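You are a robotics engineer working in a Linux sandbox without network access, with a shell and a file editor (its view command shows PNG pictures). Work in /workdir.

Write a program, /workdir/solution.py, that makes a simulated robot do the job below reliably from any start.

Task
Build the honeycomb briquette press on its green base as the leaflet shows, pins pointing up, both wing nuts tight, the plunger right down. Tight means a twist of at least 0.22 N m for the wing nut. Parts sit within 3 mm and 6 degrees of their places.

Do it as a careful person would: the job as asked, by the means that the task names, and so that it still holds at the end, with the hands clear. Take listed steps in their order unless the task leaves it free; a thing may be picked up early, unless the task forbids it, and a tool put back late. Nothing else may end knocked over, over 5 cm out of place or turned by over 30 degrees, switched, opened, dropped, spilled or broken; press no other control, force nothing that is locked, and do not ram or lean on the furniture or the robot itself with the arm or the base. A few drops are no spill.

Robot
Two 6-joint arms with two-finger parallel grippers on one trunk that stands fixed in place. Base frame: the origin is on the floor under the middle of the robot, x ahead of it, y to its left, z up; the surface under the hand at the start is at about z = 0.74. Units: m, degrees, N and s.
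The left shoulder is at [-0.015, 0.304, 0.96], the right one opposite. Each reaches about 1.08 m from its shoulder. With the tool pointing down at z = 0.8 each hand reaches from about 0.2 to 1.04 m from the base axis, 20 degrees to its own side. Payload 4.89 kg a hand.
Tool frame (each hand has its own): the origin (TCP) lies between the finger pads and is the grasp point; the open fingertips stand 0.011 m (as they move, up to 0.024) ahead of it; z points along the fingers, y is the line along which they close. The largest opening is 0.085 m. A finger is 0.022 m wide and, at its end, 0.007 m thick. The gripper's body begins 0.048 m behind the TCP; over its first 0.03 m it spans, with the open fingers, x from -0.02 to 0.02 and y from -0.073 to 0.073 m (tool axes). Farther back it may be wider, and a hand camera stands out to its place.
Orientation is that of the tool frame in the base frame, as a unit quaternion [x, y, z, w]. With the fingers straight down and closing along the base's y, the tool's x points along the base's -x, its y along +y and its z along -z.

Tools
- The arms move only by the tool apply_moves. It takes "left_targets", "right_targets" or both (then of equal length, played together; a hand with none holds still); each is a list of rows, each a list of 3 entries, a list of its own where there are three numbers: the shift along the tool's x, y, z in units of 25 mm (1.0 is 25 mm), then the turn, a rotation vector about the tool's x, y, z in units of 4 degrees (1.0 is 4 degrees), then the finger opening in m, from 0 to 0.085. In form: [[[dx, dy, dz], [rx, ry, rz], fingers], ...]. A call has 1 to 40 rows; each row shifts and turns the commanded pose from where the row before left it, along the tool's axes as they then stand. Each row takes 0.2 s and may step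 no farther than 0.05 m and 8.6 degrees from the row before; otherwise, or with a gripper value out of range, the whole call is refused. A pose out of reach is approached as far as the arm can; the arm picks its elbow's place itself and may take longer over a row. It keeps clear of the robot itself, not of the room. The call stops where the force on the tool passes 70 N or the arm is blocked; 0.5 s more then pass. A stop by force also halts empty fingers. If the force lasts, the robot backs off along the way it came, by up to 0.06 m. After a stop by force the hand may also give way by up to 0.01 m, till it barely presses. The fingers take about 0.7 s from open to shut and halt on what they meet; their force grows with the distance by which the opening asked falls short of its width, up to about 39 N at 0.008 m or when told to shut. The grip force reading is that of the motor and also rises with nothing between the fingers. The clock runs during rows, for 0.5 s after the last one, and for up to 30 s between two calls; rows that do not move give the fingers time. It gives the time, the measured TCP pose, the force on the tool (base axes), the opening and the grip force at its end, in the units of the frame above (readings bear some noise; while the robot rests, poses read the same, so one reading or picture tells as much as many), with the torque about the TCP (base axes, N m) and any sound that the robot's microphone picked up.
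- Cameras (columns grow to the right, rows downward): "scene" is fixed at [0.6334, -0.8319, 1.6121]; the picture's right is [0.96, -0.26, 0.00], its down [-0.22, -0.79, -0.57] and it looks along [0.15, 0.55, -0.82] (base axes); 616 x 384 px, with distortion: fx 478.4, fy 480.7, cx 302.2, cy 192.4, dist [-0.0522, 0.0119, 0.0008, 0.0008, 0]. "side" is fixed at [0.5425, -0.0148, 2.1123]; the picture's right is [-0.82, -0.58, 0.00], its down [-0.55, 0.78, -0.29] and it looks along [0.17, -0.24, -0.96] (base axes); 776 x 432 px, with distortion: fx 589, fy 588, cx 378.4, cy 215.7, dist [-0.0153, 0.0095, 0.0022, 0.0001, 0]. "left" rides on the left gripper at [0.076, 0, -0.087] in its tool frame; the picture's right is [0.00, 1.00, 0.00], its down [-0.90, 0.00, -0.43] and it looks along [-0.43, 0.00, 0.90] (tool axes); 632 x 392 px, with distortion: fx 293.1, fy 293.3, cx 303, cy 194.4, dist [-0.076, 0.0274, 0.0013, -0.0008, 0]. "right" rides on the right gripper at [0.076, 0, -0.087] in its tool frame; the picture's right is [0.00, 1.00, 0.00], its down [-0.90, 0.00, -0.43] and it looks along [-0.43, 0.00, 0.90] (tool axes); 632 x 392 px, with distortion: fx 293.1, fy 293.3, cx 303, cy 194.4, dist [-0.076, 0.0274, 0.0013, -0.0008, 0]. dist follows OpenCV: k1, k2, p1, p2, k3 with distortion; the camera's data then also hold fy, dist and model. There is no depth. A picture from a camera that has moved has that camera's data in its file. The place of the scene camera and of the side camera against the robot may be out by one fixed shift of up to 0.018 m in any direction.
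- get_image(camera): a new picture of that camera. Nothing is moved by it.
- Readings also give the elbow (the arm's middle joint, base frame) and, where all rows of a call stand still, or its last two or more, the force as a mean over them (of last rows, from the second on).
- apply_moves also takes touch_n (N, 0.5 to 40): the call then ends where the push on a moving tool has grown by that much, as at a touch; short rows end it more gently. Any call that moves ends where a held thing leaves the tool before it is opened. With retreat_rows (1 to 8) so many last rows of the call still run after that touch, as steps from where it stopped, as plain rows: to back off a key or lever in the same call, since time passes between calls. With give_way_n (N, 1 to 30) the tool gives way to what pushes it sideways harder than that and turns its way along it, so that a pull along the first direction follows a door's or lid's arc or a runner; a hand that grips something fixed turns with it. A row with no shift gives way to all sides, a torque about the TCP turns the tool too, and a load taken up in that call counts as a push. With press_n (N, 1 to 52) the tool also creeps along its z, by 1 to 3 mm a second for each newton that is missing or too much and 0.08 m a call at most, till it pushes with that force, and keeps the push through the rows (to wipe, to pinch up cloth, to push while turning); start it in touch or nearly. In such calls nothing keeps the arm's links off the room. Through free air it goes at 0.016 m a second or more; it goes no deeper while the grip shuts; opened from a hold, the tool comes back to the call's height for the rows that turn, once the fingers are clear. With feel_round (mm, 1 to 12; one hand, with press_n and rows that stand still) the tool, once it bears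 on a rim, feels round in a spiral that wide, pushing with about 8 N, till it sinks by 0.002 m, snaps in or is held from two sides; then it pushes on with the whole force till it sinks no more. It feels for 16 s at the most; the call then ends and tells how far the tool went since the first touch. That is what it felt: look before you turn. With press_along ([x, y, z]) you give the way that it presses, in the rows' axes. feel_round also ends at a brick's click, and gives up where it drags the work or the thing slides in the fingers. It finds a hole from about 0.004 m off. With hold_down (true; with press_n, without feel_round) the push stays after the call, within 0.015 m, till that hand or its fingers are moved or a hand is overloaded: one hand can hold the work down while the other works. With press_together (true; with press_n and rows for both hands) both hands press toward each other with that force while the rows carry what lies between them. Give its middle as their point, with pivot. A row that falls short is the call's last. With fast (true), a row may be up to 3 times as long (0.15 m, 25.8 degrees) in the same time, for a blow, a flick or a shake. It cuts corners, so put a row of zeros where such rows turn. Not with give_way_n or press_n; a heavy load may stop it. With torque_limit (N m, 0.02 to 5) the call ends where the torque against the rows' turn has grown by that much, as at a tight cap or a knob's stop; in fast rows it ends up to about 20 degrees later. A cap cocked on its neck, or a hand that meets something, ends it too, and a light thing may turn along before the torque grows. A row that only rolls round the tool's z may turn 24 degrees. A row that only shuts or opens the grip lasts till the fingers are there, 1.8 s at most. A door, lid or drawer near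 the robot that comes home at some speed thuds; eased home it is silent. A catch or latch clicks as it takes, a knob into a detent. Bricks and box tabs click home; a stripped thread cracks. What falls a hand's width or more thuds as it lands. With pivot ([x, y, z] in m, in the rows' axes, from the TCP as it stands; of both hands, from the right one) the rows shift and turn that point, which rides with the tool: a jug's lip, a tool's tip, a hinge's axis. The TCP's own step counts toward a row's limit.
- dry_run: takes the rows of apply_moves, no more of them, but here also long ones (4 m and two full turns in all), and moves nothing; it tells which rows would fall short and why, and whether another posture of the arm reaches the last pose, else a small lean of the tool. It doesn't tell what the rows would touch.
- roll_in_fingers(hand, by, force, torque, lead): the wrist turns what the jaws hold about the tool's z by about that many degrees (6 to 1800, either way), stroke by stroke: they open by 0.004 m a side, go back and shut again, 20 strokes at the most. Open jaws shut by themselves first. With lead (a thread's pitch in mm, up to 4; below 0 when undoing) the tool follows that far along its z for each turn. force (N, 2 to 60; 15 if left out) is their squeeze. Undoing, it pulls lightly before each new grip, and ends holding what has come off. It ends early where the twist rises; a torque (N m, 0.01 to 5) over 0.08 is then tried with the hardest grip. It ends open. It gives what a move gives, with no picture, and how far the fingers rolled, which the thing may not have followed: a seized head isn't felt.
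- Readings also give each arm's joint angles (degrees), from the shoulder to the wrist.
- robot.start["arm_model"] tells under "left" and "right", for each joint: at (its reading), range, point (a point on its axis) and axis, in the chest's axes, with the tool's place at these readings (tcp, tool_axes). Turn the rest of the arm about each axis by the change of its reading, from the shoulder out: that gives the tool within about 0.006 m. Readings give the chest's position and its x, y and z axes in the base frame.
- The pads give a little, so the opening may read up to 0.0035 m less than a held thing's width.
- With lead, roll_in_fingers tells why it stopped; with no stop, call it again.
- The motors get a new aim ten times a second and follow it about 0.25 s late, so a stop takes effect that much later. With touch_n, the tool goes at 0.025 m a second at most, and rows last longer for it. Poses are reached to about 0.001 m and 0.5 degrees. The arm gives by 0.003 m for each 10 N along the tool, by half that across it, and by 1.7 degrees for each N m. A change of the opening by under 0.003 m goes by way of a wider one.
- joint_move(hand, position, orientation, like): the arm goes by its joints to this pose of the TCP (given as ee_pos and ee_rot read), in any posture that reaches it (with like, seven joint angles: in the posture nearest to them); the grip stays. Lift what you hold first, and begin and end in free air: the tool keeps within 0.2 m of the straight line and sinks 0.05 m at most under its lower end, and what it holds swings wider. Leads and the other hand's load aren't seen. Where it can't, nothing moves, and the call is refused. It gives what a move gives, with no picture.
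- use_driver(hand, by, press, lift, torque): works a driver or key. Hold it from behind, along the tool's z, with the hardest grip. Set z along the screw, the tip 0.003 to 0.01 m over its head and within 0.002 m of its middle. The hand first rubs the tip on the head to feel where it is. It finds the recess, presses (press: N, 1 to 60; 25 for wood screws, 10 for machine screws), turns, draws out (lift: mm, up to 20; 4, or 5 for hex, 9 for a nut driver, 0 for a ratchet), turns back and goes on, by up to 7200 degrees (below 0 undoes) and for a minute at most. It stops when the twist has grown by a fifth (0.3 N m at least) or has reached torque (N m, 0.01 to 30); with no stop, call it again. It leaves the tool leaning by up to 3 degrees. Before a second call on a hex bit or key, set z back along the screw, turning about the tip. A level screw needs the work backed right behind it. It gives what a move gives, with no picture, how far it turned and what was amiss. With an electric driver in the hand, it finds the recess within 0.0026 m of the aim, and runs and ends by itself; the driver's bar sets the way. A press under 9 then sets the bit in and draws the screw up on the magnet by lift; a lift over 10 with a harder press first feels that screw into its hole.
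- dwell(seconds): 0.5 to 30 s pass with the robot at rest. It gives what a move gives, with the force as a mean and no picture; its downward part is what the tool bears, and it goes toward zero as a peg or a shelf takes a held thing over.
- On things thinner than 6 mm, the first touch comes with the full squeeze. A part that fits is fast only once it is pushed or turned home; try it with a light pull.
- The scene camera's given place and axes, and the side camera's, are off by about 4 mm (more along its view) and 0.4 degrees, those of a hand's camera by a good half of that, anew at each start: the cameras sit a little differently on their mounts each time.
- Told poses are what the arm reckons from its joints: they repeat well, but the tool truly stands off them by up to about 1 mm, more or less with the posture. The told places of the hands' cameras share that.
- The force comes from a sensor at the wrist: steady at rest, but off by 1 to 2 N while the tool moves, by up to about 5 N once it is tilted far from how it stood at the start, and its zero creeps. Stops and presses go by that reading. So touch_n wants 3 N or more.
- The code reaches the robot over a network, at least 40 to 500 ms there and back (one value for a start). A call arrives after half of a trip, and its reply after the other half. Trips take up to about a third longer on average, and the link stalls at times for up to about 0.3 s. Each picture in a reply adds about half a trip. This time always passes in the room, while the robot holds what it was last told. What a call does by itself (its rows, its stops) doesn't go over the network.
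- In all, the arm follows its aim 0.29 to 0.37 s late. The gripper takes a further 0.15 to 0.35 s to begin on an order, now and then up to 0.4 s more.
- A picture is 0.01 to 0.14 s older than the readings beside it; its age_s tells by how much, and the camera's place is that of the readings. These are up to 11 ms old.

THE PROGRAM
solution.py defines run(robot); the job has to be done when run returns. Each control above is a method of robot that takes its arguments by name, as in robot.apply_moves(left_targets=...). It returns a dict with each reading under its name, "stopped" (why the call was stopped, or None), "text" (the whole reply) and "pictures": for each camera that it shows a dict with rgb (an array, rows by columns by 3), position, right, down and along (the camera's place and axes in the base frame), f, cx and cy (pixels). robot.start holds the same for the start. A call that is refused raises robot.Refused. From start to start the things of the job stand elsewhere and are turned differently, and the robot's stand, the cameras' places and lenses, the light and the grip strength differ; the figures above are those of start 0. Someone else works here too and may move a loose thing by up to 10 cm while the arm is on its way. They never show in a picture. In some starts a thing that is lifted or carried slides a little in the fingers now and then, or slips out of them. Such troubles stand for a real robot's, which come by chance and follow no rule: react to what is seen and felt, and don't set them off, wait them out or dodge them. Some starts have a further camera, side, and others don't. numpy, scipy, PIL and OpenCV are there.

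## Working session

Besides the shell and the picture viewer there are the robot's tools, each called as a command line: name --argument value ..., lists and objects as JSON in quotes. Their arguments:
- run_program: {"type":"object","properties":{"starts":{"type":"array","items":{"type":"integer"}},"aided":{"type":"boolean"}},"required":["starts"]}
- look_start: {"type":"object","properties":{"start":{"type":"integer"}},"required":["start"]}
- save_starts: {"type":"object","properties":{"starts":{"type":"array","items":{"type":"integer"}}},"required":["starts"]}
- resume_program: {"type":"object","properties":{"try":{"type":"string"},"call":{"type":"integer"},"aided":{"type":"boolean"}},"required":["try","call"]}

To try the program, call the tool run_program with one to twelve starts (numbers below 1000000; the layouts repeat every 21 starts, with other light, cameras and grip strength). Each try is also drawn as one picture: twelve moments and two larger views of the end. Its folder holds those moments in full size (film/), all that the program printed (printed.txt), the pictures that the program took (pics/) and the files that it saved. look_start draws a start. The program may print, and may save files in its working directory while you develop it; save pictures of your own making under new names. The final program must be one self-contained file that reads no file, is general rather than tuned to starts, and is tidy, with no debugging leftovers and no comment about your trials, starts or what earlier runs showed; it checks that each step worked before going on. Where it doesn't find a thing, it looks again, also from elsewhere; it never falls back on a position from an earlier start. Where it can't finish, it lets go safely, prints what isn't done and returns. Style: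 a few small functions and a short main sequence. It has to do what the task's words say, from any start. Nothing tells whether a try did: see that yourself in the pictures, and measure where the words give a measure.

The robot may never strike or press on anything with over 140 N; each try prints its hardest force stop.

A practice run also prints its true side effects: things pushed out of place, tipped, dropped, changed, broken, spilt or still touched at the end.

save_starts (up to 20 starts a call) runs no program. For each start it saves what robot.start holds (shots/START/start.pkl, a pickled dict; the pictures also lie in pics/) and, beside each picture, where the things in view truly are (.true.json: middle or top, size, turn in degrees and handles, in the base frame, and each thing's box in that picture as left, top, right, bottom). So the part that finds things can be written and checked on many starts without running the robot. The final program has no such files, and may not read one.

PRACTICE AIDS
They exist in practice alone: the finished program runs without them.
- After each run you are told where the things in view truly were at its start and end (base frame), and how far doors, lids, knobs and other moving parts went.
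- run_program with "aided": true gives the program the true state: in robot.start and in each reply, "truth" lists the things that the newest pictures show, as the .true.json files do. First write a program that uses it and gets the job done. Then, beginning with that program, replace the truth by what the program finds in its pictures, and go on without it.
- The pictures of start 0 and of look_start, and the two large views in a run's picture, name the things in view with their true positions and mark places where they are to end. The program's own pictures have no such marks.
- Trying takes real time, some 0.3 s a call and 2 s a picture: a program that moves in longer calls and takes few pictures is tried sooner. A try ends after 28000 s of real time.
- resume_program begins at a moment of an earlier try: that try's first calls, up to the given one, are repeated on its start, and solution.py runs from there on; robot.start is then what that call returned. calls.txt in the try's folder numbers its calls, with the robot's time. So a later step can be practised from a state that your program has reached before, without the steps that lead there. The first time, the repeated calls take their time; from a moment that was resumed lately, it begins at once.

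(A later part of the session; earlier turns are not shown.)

```bash
cd /workdir && cat src/e_bench.py src/f_grip.py
```

```text
# ---------------------------------------------------------------- the table

@dataclass(eq=False)
class Thing:
    """A part, where it was last known to be, and its pose in the tool's frame while it is held."""
    part: Part
    place: np.ndarray
    lost: bool = True
    grip: np.ndarray = None


def survey(hand, place, turn=0):
    """Eight pictures from above place, all the way round."""
    hand.opening = 0.085
    views = []
    for yaw, ahead, height in ([(y, 0.04, 0.25) for y in (-45, -135)] + [(y, 0, 0.16) for y in (-135, -45, 45, 135)]
                               + [(y, 0.04, 0.25) for y in (135, 45)]):
        height = max(place[2, 3] + height, hand.clear + 0.025)
        hand.travel(within_reach(pose(*place[:2, 3], height, yaw + turn) @ pose(ahead) @ DOWN))
        views.append(hand.look())
    return views


def find_base(hand):
    """The base's pose and the survey that shows it."""
    views = [View(picture) for picture in hand.robot.start["pictures"].values()]
    level = pose(0.6, -0.2, 0.74 + BASE_HEIGHT)
    cells, scores = colour_map(views, BASE, level, 0.7)
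    place = pose(*cells.reshape(-1, 2)[scores.argmax()], level[2, 3])
    for turn in (0, 20):
        views = survey(hand, place, turn)
        for _, base in find(views, BASE, place, 0.1 + turn / 100, 1):
            place = base = true_mount(views, pose(*base[:3, 3], wrap(yaw_of(base), 180)))
            if agreement(views, BASE, base)[0] > 0.6:
                base = fit(views, BASE, raised(base, feel_height(hand, base)), mount_play=MOUNT_PLAY)
                hand.mount = views[0].mount
                log('base', untwist(base), untwist(hand.mount), agreement(views, BASE, base))
                return base, views
    raise Trouble("the base was not found")


def feel_height(hand, base):
    """How much higher the base's top is felt than it was thought to be."""
    spot = base @ pose(0.055, 0, fingertip(0)) @ DOWN
    hand.opening = 0
    hand.go(raised(spot, 0.06), raised(spot, 0.008))
    if hand.move(raised(spot, -0.01), step=0.001, touch_n=4):
        raise Trouble("the base was not felt")
    return hand.tool[2, 3] - spot[2, 3]


class Bench:
    """The base and the parts around it."""

    def __init__(self, hand):
        self.hand = hand
        self.base, views = find_base(hand)
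        self.table, self.before = raised(self.base, -BASE_HEIGHT), []
        self.things = [Thing(part, self.table) for part in [PLATE, BARREL, COLLAR, PLUNGER, NUT, NUT] + [PIN] * 7]
        self.plate, self.barrel, self.collar, self.plunger = self.things[:4]
        self.nuts, self.pins = self.things[4:6], self.things[6:]
        self.fixtures = [apply(self.base, BASE.solid)]
        for thing in self.things[:6]:
            self.hide_others(thing.part, views)
            for score, place in find(views, thing.part, raised(self.table, thing.part.rests[0]), 0.36, 8)[:1]:
                log('spot', thing.part.name, score, untwist(place))
                if score > 0.47:
                    thing.place, thing.lost = place, False
        if not self.plate.lost:
            self.fixtures.append(apply(raised(self.plate.place, -0.006), PLATE.solid))
        self.hide_others(PIN, views)
        score, slots = find_rack(views, raised(self.table, PIN.rests[0]), 0.33)
        log('rack', score, [untwist(slot)[:2] for slot in slots[::6]])
        for pin, slot in zip(self.pins, slots if score > 0.2 else []):
            pin.place, pin.lost = fit(views, PIN, slot), False
            self.fixtures.append(apply(slot, np.insert(square_grid(0.016, 0.004).reshape(-1, 2), 2, 0.018, axis=1)))

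    def hide_others(self, part, views):
        """Leaves out the known things that could be taken for this part."""
        for other in self.things:
            if not other.lost and (other.part.colour == part.colour or part is PIN and other.part is not PLATE):
                corners = np.vstack([other.part.surface * [1.05, 1.05, share] for share in (0, 1)])
                for view in views:
                    view.hide(apply(other.place, corners))

    def relief(self):
        """The height of the table and the low things on it, as a function of points."""
        points, corner = self.points(None), self.table[:3, 3] - [0.6, 0.6, 0]
        points = (points[points[:, 2] < corner[2] + 0.035] - corner) / 0.003
        heights = np.zeros((400, 400), np.float32)
        np.maximum.at(heights, tuple(np.clip(points[:, 1::-1].round().astype(int), 0, 399).T), points[:, 2] * 0.003)
        heights = grey_erosion(grey_closing(heights, 5), 3)
        return lambda points: corner[2] + sample(heights, (points - corner)[..., :2] / 0.003, cv2.INTER_NEAREST)

    def spot(self, thing, views, seats, reach):
        """Finds the thing in a survey: in a seat, standing within reach of where it was, or fallen."""
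        def news(places):
            before = [] if part.colour else self.before
            return likeness(views, part, places) - 0.7 * np.clip(likeness(before, part, places), 0, 1)
        part = thing.part
        self.hide_others(part, views)
        places = [fit(views, part, seat) for seat in seats[:2]]
        for rest in part.rests:
            places += [place for _, place in find(views, part, pose(*thing.place[:2, 3], self.table[2, 3] + rest), reach)]
        fallen = hunt(news, part, thing.place[:3, 3], self.relief())
        scores = np.r_[likeness(views, part, np.reshape(places, (-1, 4, 4))) + 0.06, news(fallen[None])] if places else news(fallen[None])
        log('spot', part.name, np.sort(scores[:-1])[::-1][:4].round(2), scores[-1].round(2), untwist(fallen), 'tilt %.0f' % tilt_of(fallen), '->', untwist((places + [fallen])[scores.argmax()]))
        if scores.max() > 0.36:
            thing.place, thing.lost = (places + [fallen])[scores.argmax()], False

    def locate(self, thing, seats=()):
        """Looks for a thing whose place is not known, from other sides if need be."""
        for turn, share, reach in ((0, 0, 0.13), (20, 0.5, 0.2), (-20, 1, 0.3)):
            if thing.lost:
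                middle = pose(*((1 - share) * self.base + share * thing.place)[:2, 3], self.base[2, 3])
                self.spot(thing, survey(self.hand, middle, turn), seats, reach)
        if thing.lost:
            raise Trouble(f"the {thing.part.name} was not found")
        self.hand.clear = max(self.points(None)[:, 2].max() + 0.015, 0.9)

    def review(self):
        """Surveys the table anew, and looks for whatever is no longer where it was."""
        views = survey(self.hand, self.base)
        log('review', [round(agreement(views, thing.part, thing.place)[0], 2) for thing in self.things])
        for thing in self.things:
            thing.lost = thing.lost or agreement(views, thing.part, thing.place)[0] < 0.12
        for thing in self.things:
            self.locate(thing, [thing.place])
        self.before = views

    def points(self, but):
        """Points all over the fixtures and the other things."""
        return np.vstack(self.fixtures + [apply(thing.place, thing.part.solid) for thing in self.things
                                          if thing is not but and not thing.lost])

    def margin(self, tool, opening, points):
        """The least of the hand's margins at this pose: room, reach and roll. Below zero it does not go there."""
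        way, roll = wrist(tool)
        margins = [0.015, (REACH - np.linalg.norm(way)) / 3, (168 - abs(roll)) / 1500, (52 - lean_of(tool)) / 300]
        if lowest(tool, opening) < self.table[2, 3]:
            margins.append(lowest(tool, opening) - self.table[2, 3])
        if lean_of(tool) > 35:
            open_side = pose(*unit(SHOULDER - self.base[:3, 3]) * 0.15) @ self.base
            margins += [(0.25 - apart(tool @ pose(z=-0.242), open_side)) / 3, (SHOULDER + way)[2] - 0.905]
        return min(margins + [room(tool, opening, points)]) if min(margins) > -0.01 else min(margins) - 0.1

    def ease(self, tool, opening, points):
        """The margin, with a liking for the camera toward the press."""
        margin = self.margin(tool, opening, points)
        return margin - (margin < 0) - 0.02 * apart(tool @ pose(0.08), self.base) - 5e-6 * abs(wrist(tool)[1])

    def easiest(self, thing, places, grasp, opening):
        points = self.points(thing)
        best = max(places, key=lambda place: self.ease(place @ grasp, opening, points) - 0.02 * apart(place, thing.place))
        log('easiest', thing.part.name, untwist(best), 'margin %.4f roll %.0f' % (self.margin(best @ grasp, opening, points), wrist(best @ grasp)[1]))
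        return best

    def route(self, thing, goal):
        """The hand's way with the held thing to goal: round the press, and no higher than it has to be."""
        start, points, centre = self.hand.aim, self.points(thing), self.base[:3, 3]
        path = [start] + between(start, goal, 0.025)
        radii = [apart(tool @ thing.grip, self.base) for tool in path]
        for k, radius in enumerate(radii):
            outward = unit(((path[k] @ thing.grip)[:3, 3] - centre) * [1, 1, 0])
            path[k] = pose(*outward * max(min(radii[0], radii[-1]) - radius, 0)) @ path[k]
        swept = [apply(tool @ thing.grip, thing.part.solid) for tool in path]
        feet = [body[:, 2].min() for body in swept]
        under = cKDTree(np.vstack(swept)[:, :2]).query(points[:, :2], distance_upper_bound=0.01)[0] < 1
        height = max(points[under, 2].max(initial=self.table[2, 3] + 0.025) + 0.015, feet[0] + 0.02, feet[-1])
        for height in height + np.arange(0, 0.15, 0.01):
            level = [raised(tool, height - foot) for tool, foot in zip(path, feet)]
            if min(room(tool, self.hand.width, points) for tool in level) > 0.006:
                break
        log('route', thing.part.name, 'foot %.3f' % height, len(path))
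        return level + [goal]


# ---------------------------------------------------------------- gripping and placing

@dataclass
class Way:
    """How a part is held and set down."""
    tips: np.ndarray            # where the fingertips go on the part
    width: float                # of the part between them
    opening: float              # on the way to it
    release: float              # on letting go
    entry: float = 0.006        # height over its seat from which it may meet something
    slack: float = 0.005        # a touch this near to its seat means that it is in
    turns: tuple = (0, 180)     # about the part's axis, for other grasps of the same kind
    play: tuple = (0.002, 0.001, 0.001, 1, 3, 1)

    @cached_property
    def grasp(self):
        return self.tips @ pose(z=fingertip(self.width)) @ DOWN

    def around(self, place):
        return [place @ pose(yaw=turn) for turn in self.turns]


def slanted(height, yaw, lean, bite):
    """Fingertips that lean from a part's axis and pass it by bite, with the camera on either side."""
    tips = pose(z=height, yaw=yaw) @ twist([0.011 * abs(np.cos(np.radians(lean))) - bite, 0, 0, 0, lean, 0])
    return [tips, tips @ pose(yaw=180)]


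ROUND = range(0, 360, 15)
NUT_PLAY = (0.002, 0.0003, 0.0003, 0, 1, 0)
BY_EAR = Way(pose(0.066, 0, 0.001), 0.032, 0.046, 0.042, entry=0.026)
BY_SHANK = Way(pose(z=0.061), 0.012, 0.026, 0.016, entry=0.02, slack=0.008, turns=ROUND)
BY_WALL = Way(pose(0, 0.0462, 0.05), 0.004, 0.02, 0.008, entry=0.066)
BY_WINGS = Way(pose(z=0.0165), 0.0045, 0.014, 0.009, entry=0.016, slack=0.0115, play=NUT_PLAY)
BY_RIM = Way(twist([0, 0.0515, 0.018, -28, 0, 0]), 0.005, 0.02, 0.012, entry=0.012, turns=ROUND)
BY_HANDLE = Way(pose(z=0.117, yaw=90), 0.022, 0.04, 0.036, entry=0.09)
SPARE_WAYS = {
    PIN.name: [Way(tips, 0.012, 0.026, 0.026, 0.014, 0.012, ROUND) for height in (0.025, 0.043, 0.06)
               for lean in (45, 90, 135) for tips in slanted(height, 0, lean, 0.005)],
    NUT.name: [BY_WINGS, Way(pose(0.021, 0, 0.016), 0.004, 0.009, 0.012, play=NUT_PLAY),
               Way(pose(0, -0.007, 0.0155, -90), 0.037, 0.045, 0.045)]
    + [Way(tips, 0.0365, 0.05, 0.05, 0.01, 0.008) for yaw in (70, 90, 110) for tips in slanted(0.0105, yaw, 45, 0.0075)]}
END_FOR_END = twist([0, 0, 0.086, 0, 180, 0])


def best_grasp(bench, thing, place, ways):
    """Of all these grasps on the thing at place, the easiest: its margin, its way and the place turned for it."""
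    points = bench.points(thing)
    way, place = max(((way, turned) for way in ways for turned in way.around(place)),
                     key=lambda pair: bench.ease(pair[1] @ pair[0].grasp, pair[0].opening, points))
    return bench.margin(place @ way.grasp, way.opening, points), way, place


def take(bench, thing, way):
    """Looks at the thing from close by, goes to it by touch and grips it."""
    hand, part = bench.hand, thing.part
    place = best_grasp(bench, thing, thing.place, [way])[2]
    log('take', part.name, untwist(place), 'margin %.4f' % bench.margin(place @ way.grasp, way.opening, bench.points(thing)), 'lean %.0f' % lean_of(place @ way.grasp), 'way', untwist(way.tips))
    thing.lost = True
    hand.opening = way.opening
    hand.travel(raised(place @ way.grasp @ pose(z=-0.03), 0.012))
    hand.settle(place @ way.grasp @ pose(z=-0.03))
    views = [hand.look()]
    thing.place = fit(views, part, search(views, part, place, 0.003, 3)) if tilt_of(place) < 40 else place
    log('relook', part.name, agreement(views, part, thing.place), mm(inverse(place) @ thing.place))
    if agreement(views, part, thing.place)[0] < 0.2 and tilt_of(place) < 40:
        raise Trouble("it is no longer there")
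    goal = thing.place @ way.grasp
    if not hand.move(goal, step=0.004, touch_n=8) and np.linalg.norm((goal - hand.tool)[:3, 3]) > 0.004:
        raise Trouble("the fingers met something")
    hand.fingers(0)
    if abs(hand.width - way.width) > 0.0025:
        raise Trouble("the fingers did not close on it properly")
    hand.held, thing.grip = hand.width, inverse(hand.tool) @ thing.place


def measure_grip(hand, thing, way):
    """Sees how the thing sits in the fingers now: it may have slid, and a fallen pin may point either way."""
    views, part = [hand.look()], replace(thing.part, sunk=0)
    held = hand.tool @ thing.grip
    guesses = [raised(held, -slide) for slide in (0, 0.004, 0.008, 0.012)]
    doubts = [0, 0.12, 0.12, 0.12]
    if part.name == PIN.name and way is not BY_SHANK:
        guesses = [held @ pose(z=slide) @ end for slide in np.arange(-0.009, 0.01, 0.003) for end in (np.eye(4), END_FOR_END)]
        doubts = 0
    places = [fit(views, part, guess, way.play, hand.tool) for guess in guesses]
    scores = np.array([agreement(views, part, place)[0] for place in places]) - doubts
    log('in hand', part.name, np.round(scores, 2), mm(inverse(hand.tool) @ places[np.argmax(scores)] @ inverse(thing.grip)), 'w', hand.width, 'grip', untwist(thing.grip).round(5).tolist())
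    thing.grip = inverse(hand.tool) @ places[scores.argmax()]


def lower(hand, thing, way, seat):
    """Lowers the held thing by touch, feeling round where it bears on a rim; tells whether it went in."""
    goal = seat @ inverse(thing.grip)
    hand.settle(raised(goal, way.entry + 0.004))
    for _ in range(3):
        left = hand.aim[2, 3] - goal[2, 3] + 0.008
        hand.move(raised(hand.aim, -left), step=max(left / 35, 0.001), touch_n=6)
        log('lowered', mm(inverse(seat) @ hand.tool @ thing.grip), hand.force, hand.torque)
        if (hand.tool @ thing.grip)[2, 3] - seat[2, 3] < way.slack:
            return True
        hand.follow([hand.aim] * 3, press_n=8, feel_round=3, press_along=list(-hand.tool[2, :3]))
        log('felt', mm(inverse(seat) @ hand.tool @ thing.grip), hand.force)
        hand.move(raised(pose(*(hand.tool @ thing.grip - seat)[:3, 3]) @ goal, 0.003))
    return False


def set_down(bench, thing, way, seats):
    """Carries the held thing to the easiest of the seats and lowers it there."""
    hand = bench.hand
    seat = bench.easiest(thing, seats, inverse(thing.grip), way.release)
    hand.rise(0.015, step=0.005)
    for _ in range(3):
        hand.go(*bench.route(thing, raised(seat, way.entry + 0.016) @ inverse(thing.grip)))
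        measure_grip(hand, thing, way)
        if lean_of(seat @ inverse(thing.grip)) > 60:
            return set_down(bench, thing, way, lying_seats(bench, thing))
        if lower(hand, thing, way, seat):
            thing.place, thing.grip = seat, None
            return
    raise Trouble("it does not go in")


def let_go(hand, way):
    hand.fingers(way.release)
    hand.move(hand.aim @ pose(z=-0.05), step=0.01)


def check(hand, thing):
    """Sees whether the thing stands where it was put, by its upper part."""
    views, part = [hand.look()], replace(thing.part, sunk=max(thing.part.surface[:, 2].max() - 0.05, -1e-3))
    place = fit(views, part, thing.place, ANY_WAY)
    log('placed', part.name, agreement(views, part, place), mm(inverse(thing.place) @ place))
    shift = np.linalg.norm(apply(place, part.middle) - apply(thing.place, part.middle))
    thing.lost = agreement(views, part, place)[0] < 0.2 or shift > 0.004


def back_off(bench, thing, way):
    """Puts back what is still held, or at least sets it on something, and takes the hand away."""
    hand = bench.hand
    with suppress(Trouble):
        if thing.grip is not None and hand.held:
            set_down(bench, thing, way, [thing.place])
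    with suppress(Trouble):
        if thing.grip is not None and hand.held:
            hand.rise(-0.15, step=0.004, touch_n=6)
    if thing.grip is not None:
        thing.place, thing.grip = hand.tool @ thing.grip, None
        log('LOST', thing.part.name, untwist(thing.place))
        hand.clear = max(hand.clear, apply(thing.place, thing.part.surface)[:, 2].max())
    let_go(hand, way)


def bring(bench, thing, way, seats, finish=None):
    """One attempt to bring the thing to one of the seats, or into the open if there are none."""
    try:
        take(bench, thing, way)
        if not finish or apart(thing.place, seats[0]) > 0.004:
            set_down(bench, thing, way, seats or open_seats(bench, thing))
        thing.grip = None
        if finish:
            finish(bench, thing, seats[0])
    except Trouble as trouble:
        log('TROUBLE', thing.part.name, trouble)
        print(f"{thing.part.name}: {trouble}")
        back_off(bench, thing, way)
        return False
    let_go(bench.hand, way)
    check(bench.hand, thing)
    return not thing.lost


def free_seats(bench, thing, stance):
    """Places on the table where the thing has room, in this stance."""
    body = apply(stance, thing.part.surface)
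    stance = pose(*-body[:, :2].mean(0), -body[:, 2].min()) @ stance
    spots = [bench.table @ pose(*polar(radius, bearing)) for radius in (0.125, 0.155) for bearing in ROUND]
    gaps = cKDTree(bench.points(thing)[:, :2]).query([spot[:2, 3] for spot in spots])[0]
    needed = min(gaps.max(), np.ptp(body[:, :2], axis=0).max() / 2 + 0.025)
    return [spot @ pose(yaw=yaw) @ stance for spot, gap in zip(spots, gaps) if gap >= needed for yaw in ROUND[::2]]


def standing_ways(thing):
    return [way for way in SPARE_WAYS[thing.part.name] if lean_of(way.grasp) < 50]


def lying_seats(bench, thing):
    """Places to lay the held thing down from which it can then be stood up."""
    stance = min((twist([0, 0, 0, 0, lean, 0]) for lean in (90, -90)), key=lambda at: lean_of(at @ inverse(thing.grip)))
    points = bench.points(thing)
    seats = free_seats(bench, thing, stance)
    ways = [replace(way, turns=(0, 180)) for way in standing_ways(thing)]
    return [seat for seat in seats if best_grasp(bench, thing, seat, ways)[0] > 0] or seats


def open_seats(bench, thing):
    """Places to stand the held thing up, if it is held so that it can be."""
    return free_seats(bench, thing, np.eye(4)) if lean_of(inverse(thing.grip)) < 55 else lying_seats(bench, thing)


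def fetch_out(bench, thing):
    """Brings a thing that lies or is hemmed in out into the open, by a grasp that stands it up if there is one."""
    for ways, least in ((standing_ways(thing), -0.001), (SPARE_WAYS[thing.part.name], -0.004)):
        margin, way, _ = best_grasp(bench, thing, thing.place, ways)
        if margin > least:
            return bring(bench, thing, way, [])
    raise Trouble(f"the hand cannot get at the {thing.part.name}")


def seated(thing, seats):
    offs = [inverse(seat) @ thing.place for seat in seats]
    return any(np.linalg.norm(off[:3, 3]) < 0.003 and tilt_of(off) < 6
               and (not thing.part.period or abs(wrap(yaw_of(off), thing.part.period)) < 6) for off in offs)


def install(bench, thing, way, seats, finish=None):
    """Brings the thing to one of the seats, starting over where that goes wrong."""
    for _ in range(10):
        bench.locate(thing, seats)
        there = apart(thing.place, seats[0]) < 0.004
        if seated(thing, seats) and not finish:
            return
        awkward = tilt_of(thing.place) > 40 or not there and best_grasp(bench, thing, thing.place, [way])[0] < -0.003
        if awkward and thing.part.name in SPARE_WAYS:
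            fetch_out(bench, thing)
        elif tilt_of(thing.place) > 40:
            raise Trouble(f"the {thing.part.name} has fallen over")
        elif bring(bench, thing, way, seats, finish):
            return
    raise Trouble(f"the {thing.part.name} could not be set in place")
```

```bash
cd /workdir && cat src/g_job.py dev_tail.py t4.py off.py x4.py
```

```text
# ---------------------------------------------------------------- the wing nuts

PITCH = 0.00125
TIGHT = 0.45                    # N m, as read while turning
NUT_SEAT = 0.011                # on the barrel's ear, over the base


def half_turn(hand, axis):
    """Turns the nut on, to half a turn past axis; tells whether it came tight on the way."""
    idle, start = hand.torque[2], wrap(yaw_of(inverse(axis) @ hand.aim) - 75) + 75
    helix = [axis @ pose(z=PITCH * angle / 360, yaw=angle) for angle in np.linspace(start, 180, 14)[1:]]
    if hand.follow(helix, loaded=True, torque_limit=0.25) and hand.torque[2] - idle < 0.2:
        return False
    for _ in range(12):
        hand.follow([hand.aim @ pose(yaw=turn) for turn in (1.5, 3)], loaded=True)
        if hand.torque[2] - idle > TIGHT:
            return True
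    raise Trouble("the nut neither runs freely nor comes tight")


def regrip(hand, axis):
    """Opens, rises over the wings, turns back and grips the nut again."""
    hand.opening, hand.held = BY_WINGS.release, 0.0
    up = raised(axis, 0.013)
    back = [up @ pose(yaw=angle) for angle in [180, *range(180, -1, -20), 0]]
    hand.follow([hand.aim] * 4 + back + [raised(axis, 0.006), axis])
    hand.fingers(0)
    if abs(hand.width - BY_WINGS.width) > 0.002 or hand.tool[2, 3] - axis[2, 3] > 0.003:
        raise Trouble("the fingers missed the wings")


def screw_down(bench, nut, seat):
    """Screws the held nut down its stud till it is tight. The fingertips stay above the stud."""
    hand, home = bench.hand, seat @ BY_WINGS.grasp
    axis = pose(*(hand.aim - home)[:3, 3]) @ home
    for _ in range(24):
        start = hand.tool
        if half_turn(hand, axis):
            log('tight', _, 'dz %.1f' % (1e3 * (hand.tool - home)[2, 3]))
            nut.place = pose(*seat[:3, 3], heading(-hand.tool[:3, 0]))
            if (hand.tool - home)[2, 3] > 0.003:
                raise Trouble("the nut binds before it is down")
            return
        if inverse(axis)[0] @ start[:, 0] > 0.9:
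            axis[:2, 3] = (start[:2, 3] + hand.tool[:2, 3]) / 2
        axis[2, 3] = max(axis[2, 3] - PITCH / 2, home[2, 3] + 0.0008)
        regrip(hand, axis)
    raise Trouble("the nut does not come tight")


def stud_seat(bench, side):
    """A nut's seat, turned so that the wrist has half a turn ahead of it."""
    spot = apply(bench.base, [side * STUD, 0, NUT_SEAT])
    return pose(*spot, heading(spot - SHOULDER) + 40)


# ---------------------------------------------------------------- the job

def room_for(way, place, points):
    """The gap that the best of these grasps leaves to the points."""
    return max(room(turned @ way.grasp, way.opening, points) for turned in way.around(place))


def clear_nuts(bench):
    """Moves a nut outward if the base, or later the barrel, would keep the hand from it."""
    press = apply(bench.base, np.vstack([BASE.solid, BARREL.solid + [0, 0, 0.006]]))
    for nut in bench.nuts:
        for _ in range(4):
            bench.locate(nut)
            if apart(nut.place, bench.base) > 0.115 and room_for(BY_WINGS, nut.place, press) > 0.006:
                break
            fetch_out(bench, nut)


def clear_plunger(bench, spot):
    """Moves the plunger to spot if the hand would meet it at the nuts."""
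    bench.locate(bench.plunger)
    points = apply(bench.plunger.place, PLUNGER.solid)
    places = [stud_seat(bench, side) @ pose(yaw=yaw) for side in (-1, 1) for yaw in ROUND]
    gap = min([room(place @ BY_WINGS.grasp, BY_WINGS.opening, points) for place in places]
              + [room_for(BY_WINGS, nut.place, points) for nut in bench.nuts])
    log('plunger gap', gap)
    if gap < 0.008:
        bearing = heading(spot[:3, 3] - bench.base[:3, 3])
        install(bench, bench.plunger, BY_HANDLE, BY_HANDLE.around(pose(*spot[:3, 3], bearing)))


def pin_seats(bench):
    """For each hole, from the far side toward the rack, the seats at which the camera has a free view."""
    rack = pose(*np.mean([pin.place[:3, 3] for pin in bench.pins], axis=0))
    holes = sorted((bench.base @ pose(*hole[:2], -0.014) for hole in HOLES), key=lambda hole: -apart(hole, rack))
    return [sorted((hole @ pose(yaw=yaw) for yaw in ROUND[::4]), key=lambda seat: apart(seat @ pose(-0.08), rack))[:2]
            for hole in holes]


def fit_plate(bench):
    clear_nuts(bench)
    install(bench, bench.plate, BY_EAR, BY_EAR.around(bench.base))


def fit_pins(bench):
    bench.review()
    plan = list(zip(sorted(bench.pins, key=lambda pin: apart(pin.place, bench.base)), pin_seats(bench)))
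    for _ in range(3):
        for pin, seats in plan:
            install(bench, pin, BY_SHANK, seats)
        bench.review()
        if all(seated(pin, seats) for pin, seats in plan):
            return
    raise Trouble("the pins do not stay in their holes")


def fit_barrel(bench):
    vacated = bench.barrel.place
    install(bench, bench.barrel, BY_WALL, BY_WALL.around(raised(bench.base, 0.006)))
    clear_plunger(bench, vacated)


def fit_nuts(bench):
    for nut, side in zip(sorted(bench.nuts, key=lambda nut: apart(nut.place, stud_seat(bench, 1))), (1, -1)):
        install(bench, nut, BY_WINGS, [stud_seat(bench, side)], screw_down)


def fit_collar(bench):
    install(bench, bench.collar, BY_RIM, BY_RIM.around(raised(bench.base, 0.066)))


def fit_plunger(bench):
    install(bench, bench.plunger, BY_HANDLE, BY_HANDLE.around(raised(bench.base, 0.006)))


def run(robot):
    steps = {"lifting plate": fit_plate, "pins": fit_pins, "barrel": fit_barrel,
             "wing nuts": fit_nuts, "collar": fit_collar, "plunger": fit_plunger}
    hand = Hand(robot)
    try:
        bench = Bench(hand)
        for name in list(steps):
            steps[name](bench)
            del steps[name]
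    except Trouble as trouble:
        log('GIVE UP', trouble)
        print(f"Stopped: {trouble}. Not fitted: {', '.join(steps)}.")
    hand.rise(0.1)


# ---- development wrapper
import pickle, traceback, os
np.set_printoptions(precision=4, suppress=True, linewidth=200)
_LOG = []
def log(*a):
    _LOG.append(' '.join(str(x) for x in a))
def mm(T):
    d = untwist(T); return '[%.1f %.1f %.1f | %.1f %.1f %.1f]' % (*(d[:3] * 1e3), *d[3:])
class _Spy:
    def __init__(s, r): s.r = r; s.start = r.start; s.n = 0; s.last = r.start
    def __getattr__(s, name):
        f = getattr(s.r, name)
        def g(**k):
            s.n += 1
            out = f(**k)
            if name == 'get_image':
                pic = out['pictures'][k['camera']]; L = s.last
                pickle.dump(dict(pic=pic, p=L['right_ee_pos'], q=L['right_ee_rot'], w=L['right_gripper_width'], mount=_H[0].mount if _H else None), open('p%03d.pkl' % s.n, 'wb'))
                log('  #%d picture' % s.n)
            elif name == 'dry_run': log('  #%d dry' % s.n, out['text'][:200])
            else:
                s.last = out
                o = {a: b for a, b in k.items() if a != 'right_targets'}
                extra = [l for l in out['text'].split('\n') if not l.startswith(('left', 'right', 'chest', 'time'))]
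                log('  #%d' % s.n, name[:5], len(k.get('right_targets', [])), o or '', 't%.1f' % out['time'], out['right_ee_pos'], 'F', out['right_force'], 'T', out['right_ft_torque'], 'w', out['right_gripper_width'], out['right_gripper_force'], 'q6', out['right_joint angles'][-1], ' '.join(extra).replace('the force on the tool changed by as much as was asked; the commanded pose now lies on the row\'s line, as far along as the tool got', 'TOUCH')[:400])
            return out
        return g
_H = []
_init = Hand.__init__
def _init2(self, robot): _init(self, robot); _H.append(self)
Hand.__init__ = _init2
_run = run
def run(robot):
    try: _run(_Spy(robot))
    except Exception:
        log(traceback.format_exc()); print(traceback.format_exc()[-600:])
    finally: open('log.txt', 'w').write('\n'.join(_LOG) + '\n')
# plan-only test on the true layouts
import pickle,glob,sys,time
for f in sorted(glob.glob('/workdir/src/*.py')): exec(compile(open(f).read(),f,'exec'))
np.set_printoptions(precision=3,suppress=True,linewidth=170)
from truth import truth
B={0:1,1:2,2:1,3:1,4:1,5:2,6:1,7:1,8:0,9:1,10:1,11:0,12:1,13:1,14:1,15:1,16:2,17:1,18:1,19:1}
BASES=[(0.778,-0.410),(0.813,-0.375),(0.849,-0.339)]
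class H:
    def rise(s,*a): pass
def Hand(r): return H()
def init(self,hand):
    T=truth(S); self.hand=hand
    self.base=pose(*BASES[B[S]],0.762,45); self.table=raised(self.base,-0.022)
    g=lambda n:[pose(*t['centre'][:2],t['foot_top_z'][0],t['yaw']) for t in T if t['name']==n]
    self.things=[Thing(p,q,False) for p,n in ((PLATE,'lifting plate'),(BARREL,'red press barrel'),(COLLAR,'yellow filling collar'),(PLUNGER,'black plunger'),(NUT,'wing nut'),(PIN,'core pin')) for q in g(n)]
    self.plate,self.barrel,self.collar,self.plunger=self.things[:4]
    self.nuts=[t for t in self.things if t.part is NUT]; self.pins=[t for t in self.things if t.part is PIN]
    self.fixtures=[apply(self.base,BASE.solid),apply(raised(self.plate.place,-0.006),PLATE.solid)]+[apply(p.place, np.insert(square_grid(0.018, 0.004).reshape(-1, 2), 2, 0.014, axis=1)) for p in self.pins]
Bench.__init__=init
def bring(bench,thing,way,seats,finish=None):
    m,_,p=best_grasp(bench,thing,thing.place,[way])
    thing.grip=inverse(way.grasp); s=bench.easiest(thing,seats,way.grasp,way.release)
    m2=bench.margin(s@way.grasp,way.release,bench.points(thing))
    bench.hand.aim=raised(p@way.grasp,0.015); bench.hand.width=way.width
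    r=bench.route(thing,raised(s,way.entry+0.016)@way.grasp)
    foot=(r[0]@thing.grip)[2,3]
    OUT.append('%s%s %.0f/%.0f h%.0f'%(thing.part.name.split()[-1][:3],'*'*int(s[2,3]<0.745),m*1e3,m2*1e3,(foot-0.74)*1e3))
    thing.place=s; return True
log=lambda *a: None
if __name__=='__main__':
  for S in map(int,sys.argv[1:]):
    OUT=[]; t=time.time()
    try: run(None)
    except Trouble as e: OUT.append(str(e))
    print(S,'|'.join(OUT),'%.0fs'%(time.time()-t))
import pickle,time,glob
for f in sorted(glob.glob('/workdir/src/[a-c]_*.py')): exec(compile(open(f).read(),f,'exec'))
from truth import truth
np.set_printoptions(precision=4,suppress=True,linewidth=170)
def load(f,mount=np.eye(4),opening=0.085):
    d=pickle.load(open(f,'rb')); v=View(d['pic'],mount); v.rgb=d['pic']['rgb']
    T=np.eye(4); T[:3,:3]=Rotation.from_quat(d['q']).as_matrix(); T[:3,3]=d['p']; v.tool=T
    hide_fingers(v,T,d.get('w',opening)); return v
def draw(v,items,z=3,crop=True,pad=15):
    im=cv2.resize(v.rgb[:,:,::-1],None,fx=z,fy=z,interpolation=cv2.INTER_CUBIC); im=(255*(im/255.)**0.7).astype(np.uint8)
    im[...,0]=np.where(cv2.resize(v.free,None,fx=z,fy=z)<0.5,np.minimum(im[...,0].astype(int)+60,255),im[...,0])
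    U=np.vstack([v.outline(p,T)[1] for p,T in items]+[np.zeros((0,2))]); U=(U+0.5)*z-0.5
    for u in U: cv2.circle(im,(int(round(u[0])),int(round(u[1]))),1+z//6,(255,0,255),-1)
    if not crop or not len(U): return im
    lo=np.maximum(U.min(0)-pad*z,0).astype(int); hi=(U.max(0)+pad*z).astype(int); return im[lo[1]:hi[1],lo[0]:hi[0]]
def tile(ims,out,cols=3,w=620,h=None):
    h=h or w; M=np.zeros(((len(ims)+cols-1)//cols*h,cols*w,3),np.uint8)
    for k,im in enumerate(ims):
        s=min(w/im.shape[1],h/im.shape[0]); im=cv2.resize(im,None,fx=s,fy=s,interpolation=cv2.INTER_AREA)[:h,:w]
        r,c=divmod(k,cols); M[r*h:r*h+im.shape[0],c*w:c*w+im.shape[1]]=im
    cv2.imwrite(out,M)

# ---- experiment: let go mid-carry
def _drop(bench, thing, way, seats, share):
    hand = bench.hand
    take(bench, thing, way)
    seat = bench.easiest(thing, seats, inverse(thing.grip), way.release)
    hand.rise(0.015, step=0.005)
    path = [hand.aim]
    for g in bench.route(thing, raised(seat, way.entry + 0.016) @ inverse(thing.grip)): path += between(path[-1], g, 0.03)
    k = int(share * (len(path) - 1))
    path = (path + path[-1:] * 4)[:k + 5]
    steps = [untwist(inverse(a) @ b) for a, b in zip(path, path[1:])]
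    rows = [[list(s[:3] / 0.025), list(s[3:] / 4), 0 if i < k - 1 else way.width + 0.012] for i, s in enumerate(steps)]
    hand.note(hand.robot.apply_moves(right_targets=rows[:40])); hand.aim = hand.tool; hand.held = 0
    thing.drop = hand.tool @ thing.grip
    log('DROPPED', thing.part.name, share, untwist(thing.drop))
    thing.grip = None
    let_go(hand, way)

def _save(bench, name):
    pickle.dump(dict(base=bench.base, fixtures=bench.fixtures, things=[(t.part.name, t.place, t.lost, getattr(t, 'drop', None)) for t in bench.things]), open(name, 'wb'))

def run(robot):
    hand = Hand(robot); bench = Bench(hand); base = bench.base
    _save(bench, 'state0.pkl')
    rng = np.random.default_rng(int(abs(robot.start['left_ee_pos'][1]) * 1e6 + bench.nuts[0].place[0, 3] * 1e6))
    install(bench, bench.plate, BY_EAR, BY_EAR.around(base))
    for k, (pin, seats) in enumerate(zip(sorted(bench.pins, key=lambda pin: apart(pin.place, base)), pin_seats(bench))):
        try:
            if k < 4: bring(bench, pin, BY_SHANK, seats)
            else: _drop(bench, pin, BY_SHANK, seats, [0.95, 0.6, 0.3][k - 4] + rng.uniform(-0.15, 0.05))
        except Trouble as t: log('X', t); pin.grip = None; let_go(hand, BY_SHANK)
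    for nut, side in zip(sorted(bench.nuts, key=lambda nut: apart(nut.place, stud_seat(bench, 1))), (1, -1)):
        try: _drop(bench, nut, BY_WINGS, [stud_seat(bench, side)], rng.uniform(0.3, 1))
        except Trouble as t: log('X', t); nut.grip = None; let_go(hand, BY_WINGS)
    log('SURVEY'); survey(hand, base)
    _save(bench, 'state1.pkl')
```

run_program --starts '[1,5,13]'

```text
start 1: the program ran to its end; ended at 474 s after 207 calls; force stops 0; side effects: none; picture: runs/016_start1/film.png
truly, at the start (base frame, m): lifting plate middle [0.929, -0.121, 0.757], turned -45.0 degrees; core pin middle [0.8, -0.166, 0.789], turned -141.0 degrees; core pin middle [0.776, -0.186, 0.789], turned -141.0 degrees; core pin middle [0.751, -0.206, 0.789], turned -141.0 degrees; core pin middle [0.726, -0.226, 0.789], turned -141.0 degrees; core pin middle [0.701, -0.246, 0.789], turned -141.0 degrees; core pin middle [0.676, -0.266, 0.789], turned -141.0 degrees; core pin middle [0.651, -0.286, 0.789], turned -141.0 degrees; red press barrel middle [0.625, -0.407, 0.775], turned -42.0 degrees; yellow filling collar middle [1.072, -0.266, 0.757], turned 135.0 degrees; black plunger middle [0.801, -0.549, 0.811], turned 152.0 degrees; wing nut middle [0.891, -0.409, 0.752], turned -60.0 degrees; wing nut middle [0.949, -0.333, 0.752], turned -143.0 degrees; white geared roller middle [0.507, -0.535, 0.769], turned 135.0 degrees; yellow guard plate middle [0.58, -0.573, 0.781], turned -135.0 degrees; red geared roller middle [0.445, -0.488, 0.769], turned -45.0 degrees
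truly, at the end (base frame, m): lifting plate middle [0.848, -0.339, 0.765], turned -135.0 degrees; core pin middle [0.8, -0.166, 0.789], turned -141.0 degrees; core pin middle [0.868, -0.319, 0.791], turned 105.0 degrees; core pin middle [0.875, -0.346, 0.791], turned 165.0 degrees; core pin middle [0.856, -0.366, 0.791], turned -55.0 degrees; core pin middle [0.738, -0.278, 0.783], turned -72.0 degrees; core pin middle [0.676, -0.266, 0.789], turned -141.0 degrees; core pin middle [0.651, -0.286, 0.789], turned -141.0 degrees; red press barrel middle [0.625, -0.407, 0.775], turned -42.0 degrees; yellow filling collar middle [1.072, -0.266, 0.757], turned 135.0 degrees; black plunger middle [0.801, -0.549, 0.811], turned 152.0 degrees; wing nut middle [0.911, -0.448, 0.752], turned -45.0 degrees; wing nut middle [0.728, -0.306, 0.752], turned 45.0 degrees; pin block middle [0.726, -0.226, 0.752], turned -141.0 degrees; plate rest middle [0.929, -0.121, 0.747], turned -135.0 degrees; press leaflet middle [1.032, -0.585, 0.873], turned -133.0 degrees
pin: it slipped out of the fingers
pin: it slipped out of the fingers
Stopped: the hand cannot get at the pin. Not fitted: pins, barrel, wing nuts, collar, plunger.

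start 5: the program ran to its end; ended at 1055 s after 476 calls; force stops 0; side effects: none; picture: runs/016_start5/film.png
truly, at the start (base frame, m): lifting plate middle [0.935, -0.146, 0.757], turned -46.0 degrees; core pin middle [0.768, -0.128, 0.789], turned -134.0 degrees; core pin middle [0.746, -0.151, 0.789], turned -134.0 degrees; core pin middle [0.724, -0.174, 0.789], turned -134.0 degrees; core pin middle [0.701, -0.197, 0.789], turned -134.0 degrees; core pin middle [0.679, -0.219, 0.789], turned -134.0 degrees; core pin middle [0.656, -0.242, 0.789], turned -134.0 degrees; core pin middle [0.634, -0.265, 0.789], turned -134.0 degrees; red press barrel middle [0.659, -0.425, 0.775], turned -48.0 degrees; yellow filling collar middle [1.07, -0.286, 0.757], turned -135.0 degrees; black plunger middle [0.831, -0.53, 0.811], turned -55.0 degrees; wing nut middle [0.931, -0.501, 0.752], turned 41.0 degrees; wing nut middle [0.922, -0.363, 0.752], turned 11.0 degrees; red geared roller middle [0.445, -0.488, 0.769], turned -45.0 degrees; white geared roller middle [0.507, -0.535, 0.769], turned 135.0 degrees; roller cradle middle [0.476, -0.511, 0.746], turned -135.0 degrees
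truly, at the end (base frame, m): lifting plate middle [0.848, -0.339, 0.765], turned -135.0 degrees; core pin middle [0.841, -0.312, 0.791], turned 103.0 degrees; core pin middle [0.828, -0.359, 0.791], turned 165.0 degrees; core pin middle [0.856, -0.366, 0.791], turned 105.0 degrees; core pin middle [0.875, -0.346, 0.791], turned 175.0 degrees; core pin middle [0.868, -0.319, 0.791], turned -74.0 degrees; core pin middle [0.848, -0.339, 0.791], turned 95.0 degrees; core pin middle [0.822, -0.331, 0.791], turned 15.0 degrees; red press barrel middle [0.849, -0.339, 0.803], turned 45.0 degrees; yellow filling collar middle [0.848, -0.339, 0.845], turned 120.0 degrees; black plunger middle [0.849, -0.339, 0.839], turned 45.0 degrees; wing nut middle [0.786, -0.401, 0.785], turned -180.0 degrees; wing nut middle [0.911, -0.277, 0.785], turned 3.0 degrees; pin block middle [0.701, -0.197, 0.752], turned -134.0 degrees; plate rest middle [0.935, -0.146, 0.747], turned -136.0 degrees; press leaflet middle [1.025, -0.611, 0.873], turned -134.0 degrees
pin: it slipped out of the fingers
barrel: it slipped out of the fingers
plunger: it slipped out of the fingers

start 13: the program ran to its end; ended at 987 s after 385 calls; force stops 0; side effects: none; picture: runs/016_start13/film.png
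truly, at the start (base frame, m): lifting plate middle [0.867, -0.166, 0.757], turned -43.0 degrees; core pin middle [0.785, -0.233, 0.789], turned -155.0 degrees; core pin middle [0.756, -0.247, 0.789], turned -155.0 degrees; core pin middle [0.727, -0.261, 0.789], turned -155.0 degrees; core pin middle [0.698, -0.274, 0.789], turned -155.0 degrees; core pin middle [0.669, -0.288, 0.789], turned -155.0 degrees; core pin middle [0.64, -0.302, 0.789], turned -155.0 degrees; core pin middle [0.612, -0.315, 0.789], turned -155.0 degrees; red press barrel middle [0.588, -0.46, 0.775], turned -52.0 degrees; yellow filling collar middle [1.008, -0.302, 0.757], turned 122.0 degrees; black plunger middle [0.776, -0.625, 0.811], turned -97.0 degrees; wing nut middle [0.969, -0.488, 0.752], turned -90.0 degrees; wing nut middle [0.94, -0.408, 0.752], turned 156.0 degrees; white geared roller middle [0.472, -0.57, 0.769], turned 135.0 degrees; red geared roller middle [0.409, -0.523, 0.769], turned -45.0 degrees; yellow guard plate middle [0.545, -0.608, 0.781], turned -135.0 degrees
truly, at the end (base frame, m): lifting plate middle [0.813, -0.375, 0.765], turned 45.0 degrees; core pin middle [0.783, -0.234, 0.789], turned -155.0 degrees; core pin middle [0.84, -0.382, 0.791], turned 163.0 degrees; core pin middle [0.82, -0.401, 0.791], turned 104.0 degrees; core pin middle [0.833, -0.355, 0.791], turned -135.0 degrees; core pin middle [0.813, -0.374, 0.791], turned 94.0 degrees; core pin middle [0.693, -0.32, 0.746], turned 129.0 degrees; core pin middle [0.609, -0.316, 0.789], turned -155.0 degrees; red press barrel middle [0.588, -0.46, 0.775], turned -52.0 degrees; yellow filling collar middle [1.008, -0.302, 0.757], turned 122.0 degrees; black plunger middle [0.776, -0.625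, 0.811], turned -97.0 degrees; wing nut middle [0.969, -0.488, 0.752], turned -90.0 degrees; wing nut middle [0.94, -0.408, 0.752], turned 156.0 degrees; pin block middle [0.696, -0.275, 0.752], turned -155.0 degrees; plate rest middle [0.867, -0.166, 0.747], turned -133.0 degrees; yellow guard plate middle [0.545, -0.608, 0.781], turned -135.0 degrees
pin: the fingers met something
pin: the fingers met something
pin: the fingers met something
pin: the fingers met something
pin: the fingers met something
pin: the fingers met something
pin: the fingers met something
pin: the fingers met something
pin: the fingers met something
Stopped: the pin could not be set in place. Not fitted: pins, barrel, wing nuts, collar, plunger.
```

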